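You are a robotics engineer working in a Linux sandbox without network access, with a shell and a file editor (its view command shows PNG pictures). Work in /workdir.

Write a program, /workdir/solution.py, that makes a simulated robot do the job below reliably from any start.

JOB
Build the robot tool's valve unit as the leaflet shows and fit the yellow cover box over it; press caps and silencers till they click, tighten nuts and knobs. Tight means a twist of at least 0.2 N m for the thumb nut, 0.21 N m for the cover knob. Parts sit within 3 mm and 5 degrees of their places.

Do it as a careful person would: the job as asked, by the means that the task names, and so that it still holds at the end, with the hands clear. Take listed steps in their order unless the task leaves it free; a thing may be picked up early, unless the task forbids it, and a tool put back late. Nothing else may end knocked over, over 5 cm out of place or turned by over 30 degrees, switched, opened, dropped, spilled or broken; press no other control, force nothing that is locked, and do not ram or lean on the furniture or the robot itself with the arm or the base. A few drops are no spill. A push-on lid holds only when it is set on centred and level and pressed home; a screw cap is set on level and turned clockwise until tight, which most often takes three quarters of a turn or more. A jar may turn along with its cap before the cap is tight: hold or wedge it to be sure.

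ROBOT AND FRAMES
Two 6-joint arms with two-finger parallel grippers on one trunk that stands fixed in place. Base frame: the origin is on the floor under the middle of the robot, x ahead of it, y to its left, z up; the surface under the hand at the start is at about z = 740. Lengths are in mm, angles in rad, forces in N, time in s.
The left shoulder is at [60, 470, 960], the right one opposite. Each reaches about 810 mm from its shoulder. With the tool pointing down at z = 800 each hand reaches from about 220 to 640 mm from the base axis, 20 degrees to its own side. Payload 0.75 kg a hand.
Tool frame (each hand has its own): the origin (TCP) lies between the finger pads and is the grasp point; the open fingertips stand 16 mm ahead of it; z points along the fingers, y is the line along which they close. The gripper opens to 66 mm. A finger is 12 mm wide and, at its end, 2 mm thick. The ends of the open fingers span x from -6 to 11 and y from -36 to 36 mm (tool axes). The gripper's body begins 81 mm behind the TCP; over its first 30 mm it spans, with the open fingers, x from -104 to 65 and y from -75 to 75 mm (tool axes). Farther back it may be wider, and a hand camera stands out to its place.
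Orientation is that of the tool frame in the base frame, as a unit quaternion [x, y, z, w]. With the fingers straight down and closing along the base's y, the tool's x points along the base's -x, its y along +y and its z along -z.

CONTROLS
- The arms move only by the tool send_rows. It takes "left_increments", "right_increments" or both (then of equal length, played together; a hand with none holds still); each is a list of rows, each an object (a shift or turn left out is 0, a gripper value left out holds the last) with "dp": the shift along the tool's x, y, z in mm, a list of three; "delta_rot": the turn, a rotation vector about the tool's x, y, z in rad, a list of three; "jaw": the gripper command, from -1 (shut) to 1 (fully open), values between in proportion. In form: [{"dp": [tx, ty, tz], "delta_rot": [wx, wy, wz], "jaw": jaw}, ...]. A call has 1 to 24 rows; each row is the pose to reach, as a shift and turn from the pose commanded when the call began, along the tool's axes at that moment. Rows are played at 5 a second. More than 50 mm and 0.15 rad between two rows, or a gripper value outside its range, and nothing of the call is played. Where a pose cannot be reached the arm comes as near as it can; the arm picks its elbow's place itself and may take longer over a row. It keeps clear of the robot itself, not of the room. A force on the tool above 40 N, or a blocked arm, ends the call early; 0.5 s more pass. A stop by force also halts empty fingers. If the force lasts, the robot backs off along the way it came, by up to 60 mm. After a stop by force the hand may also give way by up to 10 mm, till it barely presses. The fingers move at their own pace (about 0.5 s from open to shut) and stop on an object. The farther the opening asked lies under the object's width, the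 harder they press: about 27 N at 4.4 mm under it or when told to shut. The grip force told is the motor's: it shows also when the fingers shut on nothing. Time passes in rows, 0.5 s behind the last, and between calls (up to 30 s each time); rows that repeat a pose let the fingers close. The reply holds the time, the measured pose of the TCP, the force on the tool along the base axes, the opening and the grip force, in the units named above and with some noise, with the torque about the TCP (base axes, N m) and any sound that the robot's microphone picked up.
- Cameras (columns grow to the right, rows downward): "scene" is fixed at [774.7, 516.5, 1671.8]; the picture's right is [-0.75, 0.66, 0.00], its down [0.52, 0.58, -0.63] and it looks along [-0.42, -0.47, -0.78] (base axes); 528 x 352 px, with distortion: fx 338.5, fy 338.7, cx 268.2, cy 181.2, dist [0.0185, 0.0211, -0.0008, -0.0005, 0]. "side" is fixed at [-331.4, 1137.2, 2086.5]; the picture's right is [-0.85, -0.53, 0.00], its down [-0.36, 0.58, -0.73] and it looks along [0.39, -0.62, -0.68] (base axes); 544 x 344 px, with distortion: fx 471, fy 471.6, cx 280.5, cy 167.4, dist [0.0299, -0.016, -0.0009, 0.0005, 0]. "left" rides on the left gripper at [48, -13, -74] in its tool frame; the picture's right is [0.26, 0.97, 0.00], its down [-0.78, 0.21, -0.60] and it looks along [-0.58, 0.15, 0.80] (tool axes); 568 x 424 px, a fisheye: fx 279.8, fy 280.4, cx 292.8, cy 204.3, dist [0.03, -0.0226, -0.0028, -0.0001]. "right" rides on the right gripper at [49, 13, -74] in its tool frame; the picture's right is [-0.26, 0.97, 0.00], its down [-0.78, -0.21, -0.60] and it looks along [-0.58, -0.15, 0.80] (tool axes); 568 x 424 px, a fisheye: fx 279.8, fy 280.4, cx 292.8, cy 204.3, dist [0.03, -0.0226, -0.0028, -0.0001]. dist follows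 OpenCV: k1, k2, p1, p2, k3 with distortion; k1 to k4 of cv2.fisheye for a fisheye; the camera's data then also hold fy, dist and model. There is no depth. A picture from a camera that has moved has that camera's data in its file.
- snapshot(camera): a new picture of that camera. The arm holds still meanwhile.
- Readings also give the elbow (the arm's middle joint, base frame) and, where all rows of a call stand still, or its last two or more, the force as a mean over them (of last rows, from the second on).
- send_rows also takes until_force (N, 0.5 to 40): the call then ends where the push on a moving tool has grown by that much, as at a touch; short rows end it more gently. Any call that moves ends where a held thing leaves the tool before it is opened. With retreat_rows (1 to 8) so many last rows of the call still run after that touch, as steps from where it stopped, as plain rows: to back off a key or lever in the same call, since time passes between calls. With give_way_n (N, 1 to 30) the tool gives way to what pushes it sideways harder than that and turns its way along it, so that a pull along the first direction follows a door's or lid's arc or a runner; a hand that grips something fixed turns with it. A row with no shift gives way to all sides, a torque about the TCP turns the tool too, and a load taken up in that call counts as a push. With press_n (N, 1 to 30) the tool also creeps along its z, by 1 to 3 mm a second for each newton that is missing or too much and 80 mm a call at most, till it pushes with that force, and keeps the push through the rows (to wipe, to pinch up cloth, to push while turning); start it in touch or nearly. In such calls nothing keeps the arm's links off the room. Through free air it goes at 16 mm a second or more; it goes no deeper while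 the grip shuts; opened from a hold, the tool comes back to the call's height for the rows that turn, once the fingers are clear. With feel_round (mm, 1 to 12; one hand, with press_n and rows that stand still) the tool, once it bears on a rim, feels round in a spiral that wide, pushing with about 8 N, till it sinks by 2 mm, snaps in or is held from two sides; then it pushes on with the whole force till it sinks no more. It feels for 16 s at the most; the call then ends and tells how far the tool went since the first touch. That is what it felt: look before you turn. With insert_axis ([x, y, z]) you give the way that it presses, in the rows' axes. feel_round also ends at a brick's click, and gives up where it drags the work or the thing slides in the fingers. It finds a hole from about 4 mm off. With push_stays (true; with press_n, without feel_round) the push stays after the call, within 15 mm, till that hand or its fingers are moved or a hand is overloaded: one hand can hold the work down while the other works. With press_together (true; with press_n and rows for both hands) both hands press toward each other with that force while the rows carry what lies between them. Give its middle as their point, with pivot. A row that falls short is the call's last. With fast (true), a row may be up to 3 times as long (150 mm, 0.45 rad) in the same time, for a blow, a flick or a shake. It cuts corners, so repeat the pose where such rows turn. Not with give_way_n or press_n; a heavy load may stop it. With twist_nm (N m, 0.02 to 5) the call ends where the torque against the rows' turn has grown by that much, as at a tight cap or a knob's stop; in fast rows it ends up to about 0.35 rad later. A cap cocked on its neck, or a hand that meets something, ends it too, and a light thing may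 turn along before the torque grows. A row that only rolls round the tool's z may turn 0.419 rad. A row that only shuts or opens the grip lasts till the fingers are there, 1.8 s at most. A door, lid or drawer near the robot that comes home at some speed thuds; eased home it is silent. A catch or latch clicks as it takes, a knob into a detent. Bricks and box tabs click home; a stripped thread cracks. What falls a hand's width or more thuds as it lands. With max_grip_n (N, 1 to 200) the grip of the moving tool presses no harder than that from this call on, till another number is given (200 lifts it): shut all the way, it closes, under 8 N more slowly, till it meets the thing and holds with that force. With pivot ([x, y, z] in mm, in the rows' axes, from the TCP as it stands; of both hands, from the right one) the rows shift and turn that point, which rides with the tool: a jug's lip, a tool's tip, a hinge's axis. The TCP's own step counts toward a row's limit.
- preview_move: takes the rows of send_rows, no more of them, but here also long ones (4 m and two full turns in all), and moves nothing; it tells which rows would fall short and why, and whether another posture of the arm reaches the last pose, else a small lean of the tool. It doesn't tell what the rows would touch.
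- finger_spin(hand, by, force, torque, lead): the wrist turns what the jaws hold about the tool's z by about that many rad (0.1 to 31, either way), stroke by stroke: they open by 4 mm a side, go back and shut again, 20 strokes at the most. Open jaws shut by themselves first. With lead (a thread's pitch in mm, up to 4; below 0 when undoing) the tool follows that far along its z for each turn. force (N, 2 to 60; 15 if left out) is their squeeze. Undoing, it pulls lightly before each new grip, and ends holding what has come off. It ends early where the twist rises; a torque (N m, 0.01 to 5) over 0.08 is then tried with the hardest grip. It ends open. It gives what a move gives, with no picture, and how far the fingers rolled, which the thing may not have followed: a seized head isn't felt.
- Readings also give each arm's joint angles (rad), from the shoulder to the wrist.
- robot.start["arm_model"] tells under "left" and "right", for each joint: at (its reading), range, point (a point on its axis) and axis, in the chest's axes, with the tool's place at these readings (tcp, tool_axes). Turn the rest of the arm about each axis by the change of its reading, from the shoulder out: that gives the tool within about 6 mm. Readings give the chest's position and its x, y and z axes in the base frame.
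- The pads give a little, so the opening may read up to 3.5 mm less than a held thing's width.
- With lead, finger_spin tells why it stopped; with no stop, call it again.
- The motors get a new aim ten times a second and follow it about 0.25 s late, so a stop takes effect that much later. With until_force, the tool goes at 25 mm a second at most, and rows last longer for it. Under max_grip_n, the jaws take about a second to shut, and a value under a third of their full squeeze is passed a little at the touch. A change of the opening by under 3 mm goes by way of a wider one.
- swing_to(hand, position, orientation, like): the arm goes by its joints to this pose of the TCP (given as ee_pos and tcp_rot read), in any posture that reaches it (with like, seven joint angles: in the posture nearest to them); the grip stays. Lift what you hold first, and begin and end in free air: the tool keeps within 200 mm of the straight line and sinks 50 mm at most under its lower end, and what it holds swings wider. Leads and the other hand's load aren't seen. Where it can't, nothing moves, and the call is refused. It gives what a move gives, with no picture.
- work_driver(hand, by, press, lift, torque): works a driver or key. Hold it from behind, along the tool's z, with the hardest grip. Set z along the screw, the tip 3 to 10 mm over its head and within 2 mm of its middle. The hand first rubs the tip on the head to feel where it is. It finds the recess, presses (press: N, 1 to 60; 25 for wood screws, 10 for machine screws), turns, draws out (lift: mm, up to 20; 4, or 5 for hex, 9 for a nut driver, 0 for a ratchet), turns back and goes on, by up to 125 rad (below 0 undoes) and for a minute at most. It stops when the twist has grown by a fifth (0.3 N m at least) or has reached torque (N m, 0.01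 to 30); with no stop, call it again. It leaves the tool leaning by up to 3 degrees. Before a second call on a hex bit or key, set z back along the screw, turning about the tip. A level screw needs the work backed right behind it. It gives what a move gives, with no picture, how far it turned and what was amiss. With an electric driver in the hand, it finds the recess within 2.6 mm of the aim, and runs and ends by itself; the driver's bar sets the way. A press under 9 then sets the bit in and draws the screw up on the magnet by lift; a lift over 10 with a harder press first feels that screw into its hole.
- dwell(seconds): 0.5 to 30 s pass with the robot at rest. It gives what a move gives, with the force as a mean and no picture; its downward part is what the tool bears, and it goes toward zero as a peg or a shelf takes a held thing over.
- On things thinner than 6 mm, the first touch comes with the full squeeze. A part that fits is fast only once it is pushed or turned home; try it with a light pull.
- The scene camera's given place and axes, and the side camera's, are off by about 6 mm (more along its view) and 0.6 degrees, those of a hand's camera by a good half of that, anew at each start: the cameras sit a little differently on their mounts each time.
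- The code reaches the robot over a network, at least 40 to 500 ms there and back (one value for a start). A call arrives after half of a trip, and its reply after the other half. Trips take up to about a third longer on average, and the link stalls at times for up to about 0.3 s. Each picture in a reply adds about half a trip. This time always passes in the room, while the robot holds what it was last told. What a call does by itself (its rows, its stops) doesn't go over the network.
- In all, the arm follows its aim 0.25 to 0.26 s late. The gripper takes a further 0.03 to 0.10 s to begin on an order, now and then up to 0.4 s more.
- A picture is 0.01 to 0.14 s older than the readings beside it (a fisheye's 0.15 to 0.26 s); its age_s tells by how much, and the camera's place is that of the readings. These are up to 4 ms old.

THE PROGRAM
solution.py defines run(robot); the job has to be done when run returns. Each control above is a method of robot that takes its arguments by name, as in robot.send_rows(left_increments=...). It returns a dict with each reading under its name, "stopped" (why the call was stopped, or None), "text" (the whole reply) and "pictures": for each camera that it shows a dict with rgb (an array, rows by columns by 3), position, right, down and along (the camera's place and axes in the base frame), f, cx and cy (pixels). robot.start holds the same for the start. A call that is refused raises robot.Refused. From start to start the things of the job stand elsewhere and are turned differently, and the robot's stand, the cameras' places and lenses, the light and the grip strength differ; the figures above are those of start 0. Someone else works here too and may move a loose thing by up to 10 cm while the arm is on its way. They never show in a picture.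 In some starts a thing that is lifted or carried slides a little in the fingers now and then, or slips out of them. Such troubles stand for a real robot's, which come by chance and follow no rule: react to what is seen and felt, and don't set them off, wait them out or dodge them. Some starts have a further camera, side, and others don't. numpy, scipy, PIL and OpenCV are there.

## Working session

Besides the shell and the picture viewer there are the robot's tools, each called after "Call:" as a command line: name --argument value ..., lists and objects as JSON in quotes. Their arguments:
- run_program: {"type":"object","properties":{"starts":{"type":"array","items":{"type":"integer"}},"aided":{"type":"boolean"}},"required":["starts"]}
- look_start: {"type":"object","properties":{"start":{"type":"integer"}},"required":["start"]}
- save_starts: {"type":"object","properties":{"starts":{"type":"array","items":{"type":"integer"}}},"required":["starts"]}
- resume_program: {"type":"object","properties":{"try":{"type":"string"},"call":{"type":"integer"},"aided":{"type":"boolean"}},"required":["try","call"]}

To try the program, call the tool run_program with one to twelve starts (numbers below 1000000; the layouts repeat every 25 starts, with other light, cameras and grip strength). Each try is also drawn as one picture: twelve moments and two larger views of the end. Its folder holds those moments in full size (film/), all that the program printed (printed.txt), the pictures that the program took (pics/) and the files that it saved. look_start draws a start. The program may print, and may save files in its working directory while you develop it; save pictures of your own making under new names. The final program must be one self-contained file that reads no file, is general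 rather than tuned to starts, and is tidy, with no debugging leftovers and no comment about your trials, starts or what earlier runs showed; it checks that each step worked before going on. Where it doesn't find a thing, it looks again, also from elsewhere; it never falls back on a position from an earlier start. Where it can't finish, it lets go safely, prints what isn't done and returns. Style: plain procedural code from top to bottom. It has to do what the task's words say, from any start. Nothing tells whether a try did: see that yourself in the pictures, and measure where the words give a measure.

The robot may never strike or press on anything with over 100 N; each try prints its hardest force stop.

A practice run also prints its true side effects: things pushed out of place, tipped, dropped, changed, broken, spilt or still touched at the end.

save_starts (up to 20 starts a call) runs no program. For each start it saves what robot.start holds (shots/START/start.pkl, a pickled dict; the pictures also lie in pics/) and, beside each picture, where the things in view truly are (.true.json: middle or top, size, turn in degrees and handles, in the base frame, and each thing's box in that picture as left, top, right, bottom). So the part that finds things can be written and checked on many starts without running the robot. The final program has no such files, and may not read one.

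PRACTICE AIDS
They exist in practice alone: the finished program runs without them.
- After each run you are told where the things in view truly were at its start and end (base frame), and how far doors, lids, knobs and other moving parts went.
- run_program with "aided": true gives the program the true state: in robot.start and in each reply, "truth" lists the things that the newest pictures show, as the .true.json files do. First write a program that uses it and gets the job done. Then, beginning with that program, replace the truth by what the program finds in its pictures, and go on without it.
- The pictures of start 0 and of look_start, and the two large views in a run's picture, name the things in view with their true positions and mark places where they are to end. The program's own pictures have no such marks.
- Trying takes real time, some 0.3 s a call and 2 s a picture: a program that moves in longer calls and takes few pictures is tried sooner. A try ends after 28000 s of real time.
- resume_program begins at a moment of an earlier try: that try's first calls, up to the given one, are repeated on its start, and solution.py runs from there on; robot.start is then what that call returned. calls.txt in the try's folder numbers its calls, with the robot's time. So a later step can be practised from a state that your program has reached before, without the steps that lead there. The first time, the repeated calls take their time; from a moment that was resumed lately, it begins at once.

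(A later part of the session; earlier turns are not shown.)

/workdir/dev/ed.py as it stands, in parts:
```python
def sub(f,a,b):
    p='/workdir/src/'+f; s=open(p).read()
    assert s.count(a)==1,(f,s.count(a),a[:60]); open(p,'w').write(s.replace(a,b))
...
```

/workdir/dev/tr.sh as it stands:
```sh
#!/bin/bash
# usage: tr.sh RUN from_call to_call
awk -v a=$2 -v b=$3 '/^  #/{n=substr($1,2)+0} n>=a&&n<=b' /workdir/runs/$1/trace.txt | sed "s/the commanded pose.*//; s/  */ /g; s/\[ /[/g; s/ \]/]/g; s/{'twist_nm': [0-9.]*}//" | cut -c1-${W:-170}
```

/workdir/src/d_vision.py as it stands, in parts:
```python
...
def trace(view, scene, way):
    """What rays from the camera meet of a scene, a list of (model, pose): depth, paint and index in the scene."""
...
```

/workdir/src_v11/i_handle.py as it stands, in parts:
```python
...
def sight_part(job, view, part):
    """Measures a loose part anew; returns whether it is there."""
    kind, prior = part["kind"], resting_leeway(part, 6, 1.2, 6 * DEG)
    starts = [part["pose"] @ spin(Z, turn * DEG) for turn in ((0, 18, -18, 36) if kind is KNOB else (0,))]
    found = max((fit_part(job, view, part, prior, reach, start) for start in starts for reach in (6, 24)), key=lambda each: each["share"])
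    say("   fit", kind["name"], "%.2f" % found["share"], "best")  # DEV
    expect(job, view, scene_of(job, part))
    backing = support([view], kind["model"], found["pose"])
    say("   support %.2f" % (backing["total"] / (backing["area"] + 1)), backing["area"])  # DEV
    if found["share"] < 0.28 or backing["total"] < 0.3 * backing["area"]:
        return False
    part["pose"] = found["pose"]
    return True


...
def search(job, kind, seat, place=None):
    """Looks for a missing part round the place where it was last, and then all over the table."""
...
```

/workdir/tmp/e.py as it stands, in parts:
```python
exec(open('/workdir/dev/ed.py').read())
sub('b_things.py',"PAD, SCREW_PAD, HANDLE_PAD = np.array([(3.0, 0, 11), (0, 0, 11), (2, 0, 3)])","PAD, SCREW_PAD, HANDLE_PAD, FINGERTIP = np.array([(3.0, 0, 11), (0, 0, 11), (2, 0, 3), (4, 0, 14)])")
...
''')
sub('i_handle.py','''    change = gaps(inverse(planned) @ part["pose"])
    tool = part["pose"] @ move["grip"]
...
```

```bash
cd /workdir; W=200 dev/tr.sh 041_start777 61 106 | grep -v "picture\|support\| best"; echo; W=220 dev/tr.sh 041_start772 678 704 | grep -v "picture\|support\| best"
```

```text
 #61 t=117 l 4 let_go/rise [433. 85.2 841.4] off [0.9 1.1 -1.] 0.5 deg F [1. -0. -7.] Tz 0.05 w 25.2 g 0.2 
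CHECKPOINT 61 cpu 12 real 123
== plan silencer right cost 2.4 final w 15 tilt 24>24 [525. -3. 740.] [434. 19. 778.] 31.0 25.0 stroke 0
 #62 t=123 l 23 travel/travel [290.2 500.1 1009.5] off [0.2 0.1 -0.5] 0.3 deg F [10. 0. 2.] Tz -0.01 w 25.2 g 0.0 
 #63 t=128 r 24 pick/travel [517.8 -0.4 850.6] off [-6.3 3.4 39.8] 0.2 deg F [-14. -14. 1.] Tz -0.03 w 65.7 g 0.1 
 #64 t=130 r 4 pick/travel [520.7 -0.9 810.7] off [-3.5 2.9 -0.1] 0.3 deg F [2. 2. 5.] Tz 0.02 w 65.7 g 0.1 
 fit silencer 0.93 37 [-0.41 -0.77 0.01 0.01 0. -0.] [0.57 0.41 0.75 0.38 0.39 0.06]
 fit silencer 0.93 37 [-0.41 -0.77 0.01 0.01 0. -0.] [0.57 0.41 0.75 0.38 0.39 0.06]
 #66 t=132 r 5 pick/come_down [523.5 -2.9 797.] off [-0.2 1.7 0.2] 0.7 deg F [3. 3. 5.] Tz -0.03 w 31.0 g 0.0 
 #67 t=133 r 4 pick/come_down [522.5 -4.4 794.4] off [-1.3 0.2 -2.4] 0.5 deg F [-8. -7. 3.] Tz 0.06 w 31.0 g 0.0 
 #68 t=135 r 4 pick/come_down [522.1 -4.4 794.5] off [-1.7 0.2 -2.4] 0.5 deg F [-6. -6. 3.] Tz -0.03 w 31.0 g 0.0 
 #69 t=136 r 4 pick/come_down [522.7 -6.2 797.2] off [-1. -1.7 0.4] 0.2 deg F [-7. -7. 2.] Tz 0.03 w 31.0 g 0.1 
 #70 t=138 r 4 pick/come_down [524.7 -2.7 800.4] off [0.9 1.9 3.6] 0.5 deg F [-1. -1. 4.] Tz 0.02 w 31.0 g 0.0 
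 #71 t=139 r 4 make_move/pick [524. -3.2 776.8] off [0.2 1.4 1.5] 0.3 deg F [1. 3. 5.] Tz 0.02 w 31.0 g 0.1 
 #72 t=140 r 1 make_move/pick [524. -5. 774.2] off [0.2 -0.4 -1.] 0.4 deg F [16. 17. -7.] Tz 0.0 w 31.0 g 0.0 
 #73 t=142 r 1 ke_move/pick/set_fingers [523.9 -5.1 774.5] off [0.1 -0.5 -0.7] 0.4 deg F [9. 11. -1.] Tz -0.02 w 14.2 g 33.3 
 #74 t=143 r 3 pick/rise [523. -4.7 801.6] off [-0.9 0.4 -3.] 0.2 deg F [0. 2. -8.] Tz 0.02 w 14.2 g 32.9 
 #75 t=147 r 15 put/travel [430.4 23. 846.9] off [-1.7 4.2 1.6] 0.4 deg F [2. 3. 4.] Tz -0.15 w 14.2 g 33.0 
 #76 t=148 r 2 put/seat_part [432.1 17.8 832.3] off [-0.1 -1. -1.] 0.3 deg F [3. 4. 3.] Tz -0.11 w 14.2 g 33.2 
 fit silencer 0.77 40 [-0.21 -0.36 -0.04 -0.01 -0.4 0.02] [0.42 0.24 0.72 0.91 1.78 1.15]
 fixture 0.86 282 [-0.45 -0.63 -1.5 0.06 -0.05 0.1] [0.21 0.23 0.21 0.08 0.14 0.07]
 #78 t=150 r 4 seat_part/come_down [430.9 18.8 824.] off [-0.6 0.2 0.8] 0.2 deg F [1. 3. 5.] Tz -0.1 w 14.2 g 33.4 
 #79 t=152 r 7 push_in/lower [430.5 18.5 813.] off [-1. -0.2 2.3] 0.5 deg F [4. 8. 7.] Tz -0.07 w 14.2 g 33.1 
 left [-1.03 -0.18 2.32]
 #80 t=153 r 3 push_in/lower [430.7 19.1 812.4] off [-0.8 0.4 1.7] 0.4 deg F [5. 6. 7.] Tz -0.17 w 14.2 g 32.7 heard: snap
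 left [-0.81 0.43 1.74]
 #81 t=154 r 1 seat_part/push_in [430.6 19.2 812.3] off [-0.1 0.1 -0.1] 0.2 deg F [-1. -4. 4.] Tz 0.04 w 14.2 g 32.9 
 #82 t=155 r 1 put/let_go/set_fingers [428. 15.2 805.6] off [-2.7 -3.9 -6.9] 1.1 deg F [-2. -5. 5.] Tz 0.06 w 25.1 g 0.0 
 #83 t=156 r 4 let_go/rise [426. 14.8 839.9] off [-2. -0.4 -2.3] 0.4 deg F [1. 1. -8.] Tz 0.14 w 25.1 g 0.1 heard: pop
== plan silencer left cost 1.7 final w 15 tilt 8>8 [434. 19. 778.] [434. 19. 778.] 31.0 25.0 stroke 0
 #84 t=162 r 24 travel/travel [360.5 -463.2 1019.8] off [70.5 36.8 9.8] 4.8 deg F [10. 1. 2.] Tz 0.03 w 25.1 g 0.0 
 #85 t=164 r 5 travel/travel [288.2 -501.2 1009.8] off [-1.8 -1.2 -0.2] 0.2 deg F [10. -1. 2.] Tz 0.01 w 25.1 g 0.1 
 #86 t=170 l 24 pick/travel [433.8 16.4 853.] off [-1.2 -1.9 3.7] 0.4 deg F [-14. 16. 1.] Tz -0.01 w 65.7 g 0.0 
 fit silencer 0.85 28 [-0.13 0.2 0.29 -0.13 -0.13 0.] [0.86 0.58 2.06 1.5 1.86 0.06]
 fit silencer 0.85 28 [-0.13 0.2 0.29 -0.13 -0.13 0.] [0.86 0.58 2.06 1.5 1.86 0.06]
 #88 t=172 l 5 pick/come_down [435.9 21. 836.6] off [1.1 2.5 1.] 0.3 deg F [3. -3. 3.] Tz -0.06 w 30.3 g 0.1 
 #89 t=173 l 4 pick/come_down [436.7 21.1 834.4] off [1.9 2.6 -1.2] 0.1 deg F [2. -1. 3.] Tz -0.05 w 30.3 g 0.0 
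 #90 t=175 l 4 pick/come_down [435.5 19.9 834.1] off [0.7 1.4 -1.5] 0.3 deg F [2. -4. 4.] Tz -0.02 w 30.3 g 0.1 
 #91 t=176 l 3 make_move/pick [436.2 18.5 813.7] off [1.4 0. 0.1] 0.2 deg F [2. -3. 5.] Tz -0.04 w 30.3 g 0.1 
 #92 t=177 l 1 ke_move/pick/set_fingers [435.2 17.7 812.7] off [0.4 -0.8 -0.9] 0.3 deg F [-4. 5. 4.] Tz 0.01 w 13.4 g 32.9 heard: snap
 #93 t=178 l 3 pick/rise [435.3 17.4 840.] off [0.1 -0.3 -2.7] 0.4 deg F [9. -10. -6.] Tz 0.01 w 13.4 g 32.9 heard: pop
 #94 t=181 l 8 put/travel [436.1 18. 846.8] off [0.5 0.5 0.5] 0.4 deg F [3. -2. 5.] Tz -0.03 w 13.4 g 33.4 
 #95 t=182 l 2 put/seat_part [436. 18.1 834.9] off [0.3 0.5 0.6] 0.3 deg F [2. -3. 4.] Tz 0.0 w 13.4 g 32.9 
 fit silencer 0.83 31 [-0.08 -0.06 -0.38 -0.03 0.97 0.01] [0.51 0.2 0.78 0.78 1.77 1.19]
 fixture 0.72 318 [-0.24 0.21 -0.13 0.03 0.02 0.04] [0.3 0.27 0.2 0.09 0.12 0.08]
 #97 t=184 l 4 seat_part/come_down [436.5 17.7 827.1] off [1.2 -0.3 1.8] 0.4 deg F [1. -2. 4.] Tz 0.01 w 13.4 g 33.0 
 #98 t=185 l 4 seat_part/come_down [435.1 18. 823.] off [-0.2 -0.1 -2.3] 0.3 deg F [3. -4. 4.] Tz -0.02 w 13.4 g 33.2 
 #99 t=187 l 4 seat_part/come_down [435. 19.2 821.9] off [-0.3 1.1 -3.4] 0.3 deg F [5. -6. 3.] Tz 0.03 w 13.4 g 33.2 
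 #100 t=188 l 4 seat_part/come_down [433. 19.1 824.] off [-2.3 1.1 -1.4] 0.5 deg F [5. -5. 2.] Tz 0.02 w 13.4 g 33.4 
 #101 t=190 l 4 seat_part/come_down [434.9 19.2 825.1] off [-0.4 1.1 -0.2] 0.4 deg F [-0. 1. 3.] Tz -0.03 w 13.4 g 32.9 
 #102 t=192 l 7 push_in/lower [435. 17.8 812.8] off [-0.3 -0.2 -0.] 0.4 deg F [4. -5. 11.] Tz 0.0 w 13.4 g 33.5 heard: snap
 left [-0.35 -0.23 -0.03]
 #103 t=193 l 1 seat_part/push_in [435. 17.8 812.8] off [0. 0. 0.] 0.0 deg F [2. -2. 8.] Tz 0.04 w 13.4 g 33.3 
 #104 t=194 l 1 put/let_go/set_fingers [433.3 20.2 805.9] off [-1.7 2.3 -6.9] 0.9 deg F [1. -1. 4.] Tz -0.02 w 24.8 g 0.0 
 #105 t=195 l 3 let_go/rise [433.7 19.8 838.9] off [0.4 -0.4 -3.] 0.5 deg F [1. -0. -7.] Tz 0.02 w 24.8 g 0.0 
CHECKPOINT 105 cpu 15 real 174
== plan valve left cost 0.9 final w 54 tilt 0>0 [586. 310. 740.] [383. 99. 780.] 66.0 64.0 stroke 0
 #106 t=202 l 18 pick/travel [587.3 307.6 843.] off [-0.6 0.2 0.9] 0.2 deg F [2. -1. 4.] Tz 0.01 w 65.9 g 0.0 

 #678 t=1290 r 3 make_move/pick [470.3 -121. 761.4] off [-0.4 -0.9 -0.5] 0.3 deg F [-8. -6. 6.] Tz 0.24 w 44.3 g 0.1 
 #679 t=1291 r 1 ke_move/pick/set_fingers [471.4 -120.7 761.6] off [0.7 -0.6 -0.3] 0.2 deg F [-5. -4. 6.] Tz 0.12 w 27.1 g 33.2 
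 #680 t=1292 r 3 pick/rise [469.2 -122. 786.4] off [-2.2 -1.3 -5.2] 0.8 deg F [10. 7. -10.] Tz -0.27 w 27.1 g 32.7 
 #681 t=1295 r 12 put/travel [474.3 0.2 912.1] off [-1.4 -0.2 0.1] 0.3 deg F [-15. -13. -1.] Tz -0.15 w 27.1 g 32.6 
 #682 t=1296 r 2 put/seat_part [477.4 -1.1 899.7] off [1.6 -1.4 -0.6] 0.3 deg F [-2. -1. 3.] Tz 0.15 w 27.1 g 33.5 
 fit knob 0.91 39 [1.02 -0.21 0.88 -0.13 1.89 0.11] [0.41 0.25 0.78 1.04 1.01 1.04]
 fixture 0.40 6 [-0.66 -0. -0.27 -0.01 0.04 0.01] [1.36 2.5 2.35 0.3 0.28 0.3]
 #684 t=1298 r 4 seat_part/come_down [475.2 0.2 892.7] off [-0.3 -0.1 -0.3] 0.3 deg F [2. 3. 4.] Tz 0.21 w 27.1 g 33.1 
 #685 t=1299 r 4 start_thread/lower [476.4 0.7 890.5] off [0.9 0.4 3.] 0.4 deg F [7. 4. 12.] Tz 0.18 w 27.1 g 32.7 
 left [0.85 0.44 7.34]
 #686 t=1300 r 14 start_thread/stroke [474.7 -0.5 889.3] off [6.2 -8.3 -1.2] 76.6 deg F [-9. -7. -3.] Tz -0.15 w 27.1 g 32.6  stopped in row 4 (right hand): the force on the tool passed its limit at 40 N (the readings ar
 rolled 1.5 narrower 0.0 False
 #687 t=1302 r 4 start_thread/is_fast [482. 6.2 927.6] off [7.3 6.7 35.3] 4.0 deg F [4. 3. -6.] Tz 0.22 w 27.1 g 33.2 
 pulled up by 38.3 with 6
 #688 t=1302 r 1 start_thread/set_fingers [482.1 6.3 928.1] off [7.4 6.8 35.8] 4.1 deg F [4. 3. -5.] Tz 0.23 w 27.1 g 32.7 
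 #689 t=1304 r 2 start_thread/turn_back [480.7 1.2 916.5] off [5.2 1. 17.9] 1.6 deg F [-13. -11. -0.] Tz -0.04 w 27.1 g 33.0 {'fast': True} 
 #690 t=1304 r 2 put/seat_part [473.4 1.9 903.3] off [-2.1 1.6 1.9] 0.5 deg F [2. 1. 4.] Tz 0.19 w 27.1 g 32.7 
 fit knob 0.51 22 [1. -0.06 0.7 -0.04 -0.3 0.04] [0.45 0.27 0.89 1.16 2.55 1.1]
 fit knob 0.92 42 [1.55 -0.29 0.47 0.12 3.38 -0.15] [0.61 0.28 1.17 1.48 1.28 1.4]
 fixture 0.07 1 [0.02 -0. 0.01 0. -0. -0.] [0.92 2.47 2.5 0.3 0.3 0.29]
 #692 t=1306 r 5 seat_part/come_down [475.5 0.4 894.2] off [0. -0.3 1.3] 0.3 deg F [1. 2. 4.] Tz 0.22 w 27.1 g 32.8 
 #693 t=1308 r 5 start_thread/lower [475.5 1.4 890.7] off [-0. 0.8 3.3] 0.5 deg F [-8. -8. 8.] Tz -0.2 w 27.1 g 33.0 
 left [-0.02 0.78 7.62]
 #694 t=1312 r 14 start_thread/stroke [468.8 7.4 888.8] off [-0.1 -0.5 -1.9] 0.6 deg F [-9. -16. 2.] Tz 0.13 w 27.0 g 32.6  
 rolled 1.2 narrower 0.1 False
 #695 t=1314 r 4 start_thread/is_fast [468.5 7.5 888.8] off [-0.2 0.1 -3.] 0.3 deg F [8. 16. -16.] Tz -0.12 w 27.0 g 32.5 
 pulled up by 0.0 with 16
 #696 t=1314 r 1 seat_part/start_thread [468.7 7.4 888.7] off [0.2 -0.1 -0.1] 0.2 deg F [7. 14. 2.] Tz -0.21 w 27.0 g 32.1 
 #697 t=1316 r 1 t/screw_down/set_fingers [468.7 7.3 888.7] off [0.2 -0.2 -0.1] 0.2 deg F [2. 3. -0.] Tz 0.03 w 38.8 g 0.1 
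 #698 t=1318 r 6 screw_down/turn_back [478.4 -0.7 894.5] off [2.6 -2. 1.] 0.6 deg F [-14. -12. 1.] Tz -0.01 w 38.8 g 0.1 {'fast': True} 
 #699 t=1320 r 4 screw_down/come_down [472.9 3.6 889.4] off [-2.8 2.3 -0.1] 0.8 deg F [-1. -1. 3.] Tz 0.15 w 38.8 g 0.0 
 #700 t=1321 r 4 screw_down/come_down [475.1 1.1 884.3] off [-0.7 -0.2 -5.2] 0.4 deg F [-4. -3. 1.] Tz -0.1 w 38.8 g 0.0 
 #701 t=1322 r 4 screw_down/come_down [475.5 2.4 891.4] off [-0.2 1.1 1.9] 0.3 deg F [1. 1. 5.] Tz 0.19 w 38.8 g 0.2 
 #702 t=1324 r 1 t/screw_down/set_fingers [476.8 2.2 890.6] off [1. 0.9 1.1] 0.4 deg F [5. 4. 5.] Tz 0.2 w 27.3 g 32.7 
 #703 t=1327 r 14 screw_down/stroke [471.5 7.5 890.8] off [2.1 -0.1 1.3] 0.4 deg F [-6. -14. 3.] Tz 0.18 w 27.3 g 33.5  
 rolled 1.4 narrower 0.0 False
 stroke 1.57 False sunk 0.6 height 8.3
 #704 t=1329 r 1 t/screw_down/set_fingers [471.4 7.6 890.8] off [2. -0. 1.3] 0.4 deg F [1. 0. -0.] Tz 0.01 w 39.3 g 0.1 
```

```bash
cd /workdir; python - <<'E'
import glob,re,collections
d=collections.defaultdict(list)
for f in sorted(glob.glob('runs/03[3-9]*/trace.txt')+glob.glob('runs/04*/trace.txt')):
    L=open(f).read().split('\n')
    for i,l in enumerate(L):
        m=re.match(r'   fit (.*) ([\d.]+) best',l)
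        if m:
            s=float(L[i+1].split()[1]); sh=float(m.group(2))
            if sh<0.6: 
                lost=[k for k in range(2,14) if i+k<len(L) and 'LOST' in L[i+k]]
                d[m.group(1)].append((sh,s,'L%d'%lost[0] if lost else 'ok',f[5:17]))
for k,v in d.items(): print(k,[x if x[0]>0.2 else x[:3] for x in sorted(v)])
E
```

```text
cap [(0.0, -3.17, 'L2'), (0.0, -3.16, 'L2'), (0.0, -2.59, 'L2'), (0.07, -2.64, 'L2'), (0.46, 2.82, 'ok', '037_start710'), (0.46, 2.95, 'ok', '039_start750'), (0.47, 2.88, 'ok', '036_start700'), (0.48, 2.86, 'ok', '040_start760'), (0.48, 2.98, 'ok', '037_start716'), (0.49, 2.91, 'ok', '036_start700'), (0.49, 2.96, 'ok', '041_start775'), (0.49, 3.01, 'ok', '038_start731'), (0.52, 3.07, 'ok', '038_start744'), (0.53, 2.95, 'ok', '039_start750'), (0.53, 2.96, 'ok', '039_start756'), (0.53, 2.98, 'ok', '041_start775'), (0.56, 2.96, 'ok', '041_start773'), (0.57, 3.12, 'ok', '039_start757'), (0.58, 3.05, 'ok', '037_start702'), (0.58, 3.16, 'ok', '037_start721'), (0.59, 3.06, 'ok', '039_start752')]
thumb nut [(0.02, -2.94, 'L2'), (0.03, -3.17, 'L2'), (0.34, 0.09, 'L2', '036_start717'), (0.35, 0.47, 'ok', '036_start717'), (0.49, 0.47, 'ok', '037_start702')]
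coil [(0.0, -2.86, 'L2'), (0.0, -2.12, 'L2'), (0.01, -2.66, 'L2'), (0.01, -2.65, 'L2'), (0.02, -2.94, 'L2'), (0.02, -2.3, 'L2'), (0.05, -2.11, 'L2')]
silencer [(0.08, -2.61, 'L2'), (0.09, -1.98, 'L2'), (0.12, -2.64, 'L2'), (0.59, 3.11, 'ok', '039_start742')]
blanking block [(0.16, -1.44, 'L2'), (0.26, 2.61, 'L2', '037_start710'), (0.33, 3.18, 'ok', '037_start710')]
cover [(0.09, -0.63, 'L2'), (0.1, 0.36, 'L2'), (0.15, 0.38, 'L2'), (0.23, 0.71, 'L2', '039_start754')]
knob [(0.0, -2.71, 'L2'), (0.01, -3.1, 'L2')]
clamp bar [(0.25, 1.29, 'L2', '039_start767')]
```

```bash
cd /workdir; python - <<'E'
exec(open('dev/ed.py').read())
sub('i_handle.py','found["share"] < 0.28 or','found["share"] < 0.4 or')
import glob,re,collections
n=0
for f in sorted(glob.glob('runs/03[0-9]*/trace.txt')+glob.glob('runs/04*/trace.txt')):
    L=open(f).read().split('\n'); plan=''; n+=1
    for i,l in enumerate(L):
        if l.startswith('== plan'): plan=l
        if 'SLIPPED' in l:
            prev=[x for x in L[max(i-4,0):i] if x.startswith('  #') and 'picture' not in x][-1]
            m=re.search(r'\d+ (\S+) \[\s*(\S+)\s+(\S+)\s+(\S+)\s*\]',prev)
            cl=[x for x in L[i:i+120] if x.startswith('   close')][:1]
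            print(f[5:17],plan[8:24],m.group(1),m.group(4),cl[0][8:] if cl else '')
print(n)
E
python dev/build.py
```

```text
036_start700 valve left cost  put/travel 832.2  [396.06 212.63 750.69] tilt 90 mean 2.9 share 0.79 False
036_start709 coil left cost 6 put/travel 877.5  [645.08  81.57 752.84] tilt 90 mean 2.4 share 0.86 False
036_start712 valve left cost  pick/rise 807.8  [357.92 564.34 774.05] tilt 0 mean 2.4 share 0.87 False
036_start712 valve left cost  pick/rise 807.3  [610.46 440.83 774.05] tilt 0 mean 2.7 share 0.90 False
036_start712 thumb nut left c pick/rise 789.1  [274.75  -8.08 747.52] tilt 0 mean 2.9 share 0.82 False
036_start723 clamp bar right  put/travel 917.8  [264.65 161.95 746.61] tilt 0 mean 2.7 share 0.89 False
037_start702 thumb nut left c put/travel 913.8  [549.42  86.64 747.52] tilt 180 mean 2.9 share 0.92 False
037_start705 knob right cost  put/travel 900.7  [420.02 -95.07 754.42] tilt 90 mean -1.9 share 0.10 True
037_start708 thumb nut left c start_thread/set_fingers 871.4  [414.96  25.9  838.57] tilt 0 mean 2.6 share 0.86 True
037_start710 blanking block l put/travel 920.7  [366.76 271.56 765.05] tilt 46 mean 3.1 share 0.35 False
037_start710 coil left cost 1 put/travel 909.4  [687.18 195.72 752.02] tilt 0 mean 2.5 share 0.99 False
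037_start714 cover right cost pick/rise 918.3  [ 439.25 -280.37  813.91] tilt 0 mean 2.8 share 0.92 False
037_start719 thumb nut right  put/travel 933.2  [ 354.84 -135.29  750.29] tilt 45 mean 3.1 share 0.89 False
038_start724 thumb nut right  put/travel 878.4  [ 441.97 -235.08  752.2 ] tilt 90 mean 3.0 share 0.66 False
038_start729 valve left cost  put/travel 941.9  [672.34 133.52 750.69] tilt 90 mean 2.2 share 0.84 False
038_start737 silencer left co put/travel 944.1  [407.26 519.97 748.96] tilt 96 mean 3.1 share 0.84 True
038_start737 coil left cost 2 pick/rise 792.8  [703.23 499.85 752.02] tilt 0 mean 2.7 share 1.00 False
038_start743 coil left cost 0 put/travel 918.4  [386.05 408.43 752.02] tilt 0 mean 2.8 share 1.00 False
039_start729 clamp bar left c pick/rise 798.  [404.07 293.55 756.11] tilt 0 mean 2.7 share 0.92 False
039_start756 blanking block l pick/rise 811.5  [699.06 478.74 750.65] tilt 90 mean 3.1 share 0.87 False
039_start756 thumb nut left c put/travel 899.4  [570.66 170.55 747.52] tilt 0 mean 2.9 share 0.91 False
039_start767 silencer left co pick/rise 804.2  [432.51 458.3  748.55] tilt 95 mean 3.1 share 0.87 False
040_start765 thumb nut right  pick/rise 789.5  [ 376.9  -285.85  750.29] tilt 45 mean 3.0 share 0.91 False
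040_start765 thumb nut left c start_thread/set_fingers 864.5  [416.38  28.22 838.53] tilt 0 mean 2.6 share 0.93 True
040_start771 valve left cost  put/travel 939.1  [583.83 164.08 750.69] tilt 90 mean 2.9 share 0.87 False
041_start774 valve right cost pick/rise 807.5  [211.97  64.91 750.69] tilt 90 mean 2.6 share 0.87 False
041_start776 cover left cost  pick/rise 928.4  [274.28 -59.33 821.8 ] tilt 4 mean 0.4 share 0.52 True
78
2215 lines
```

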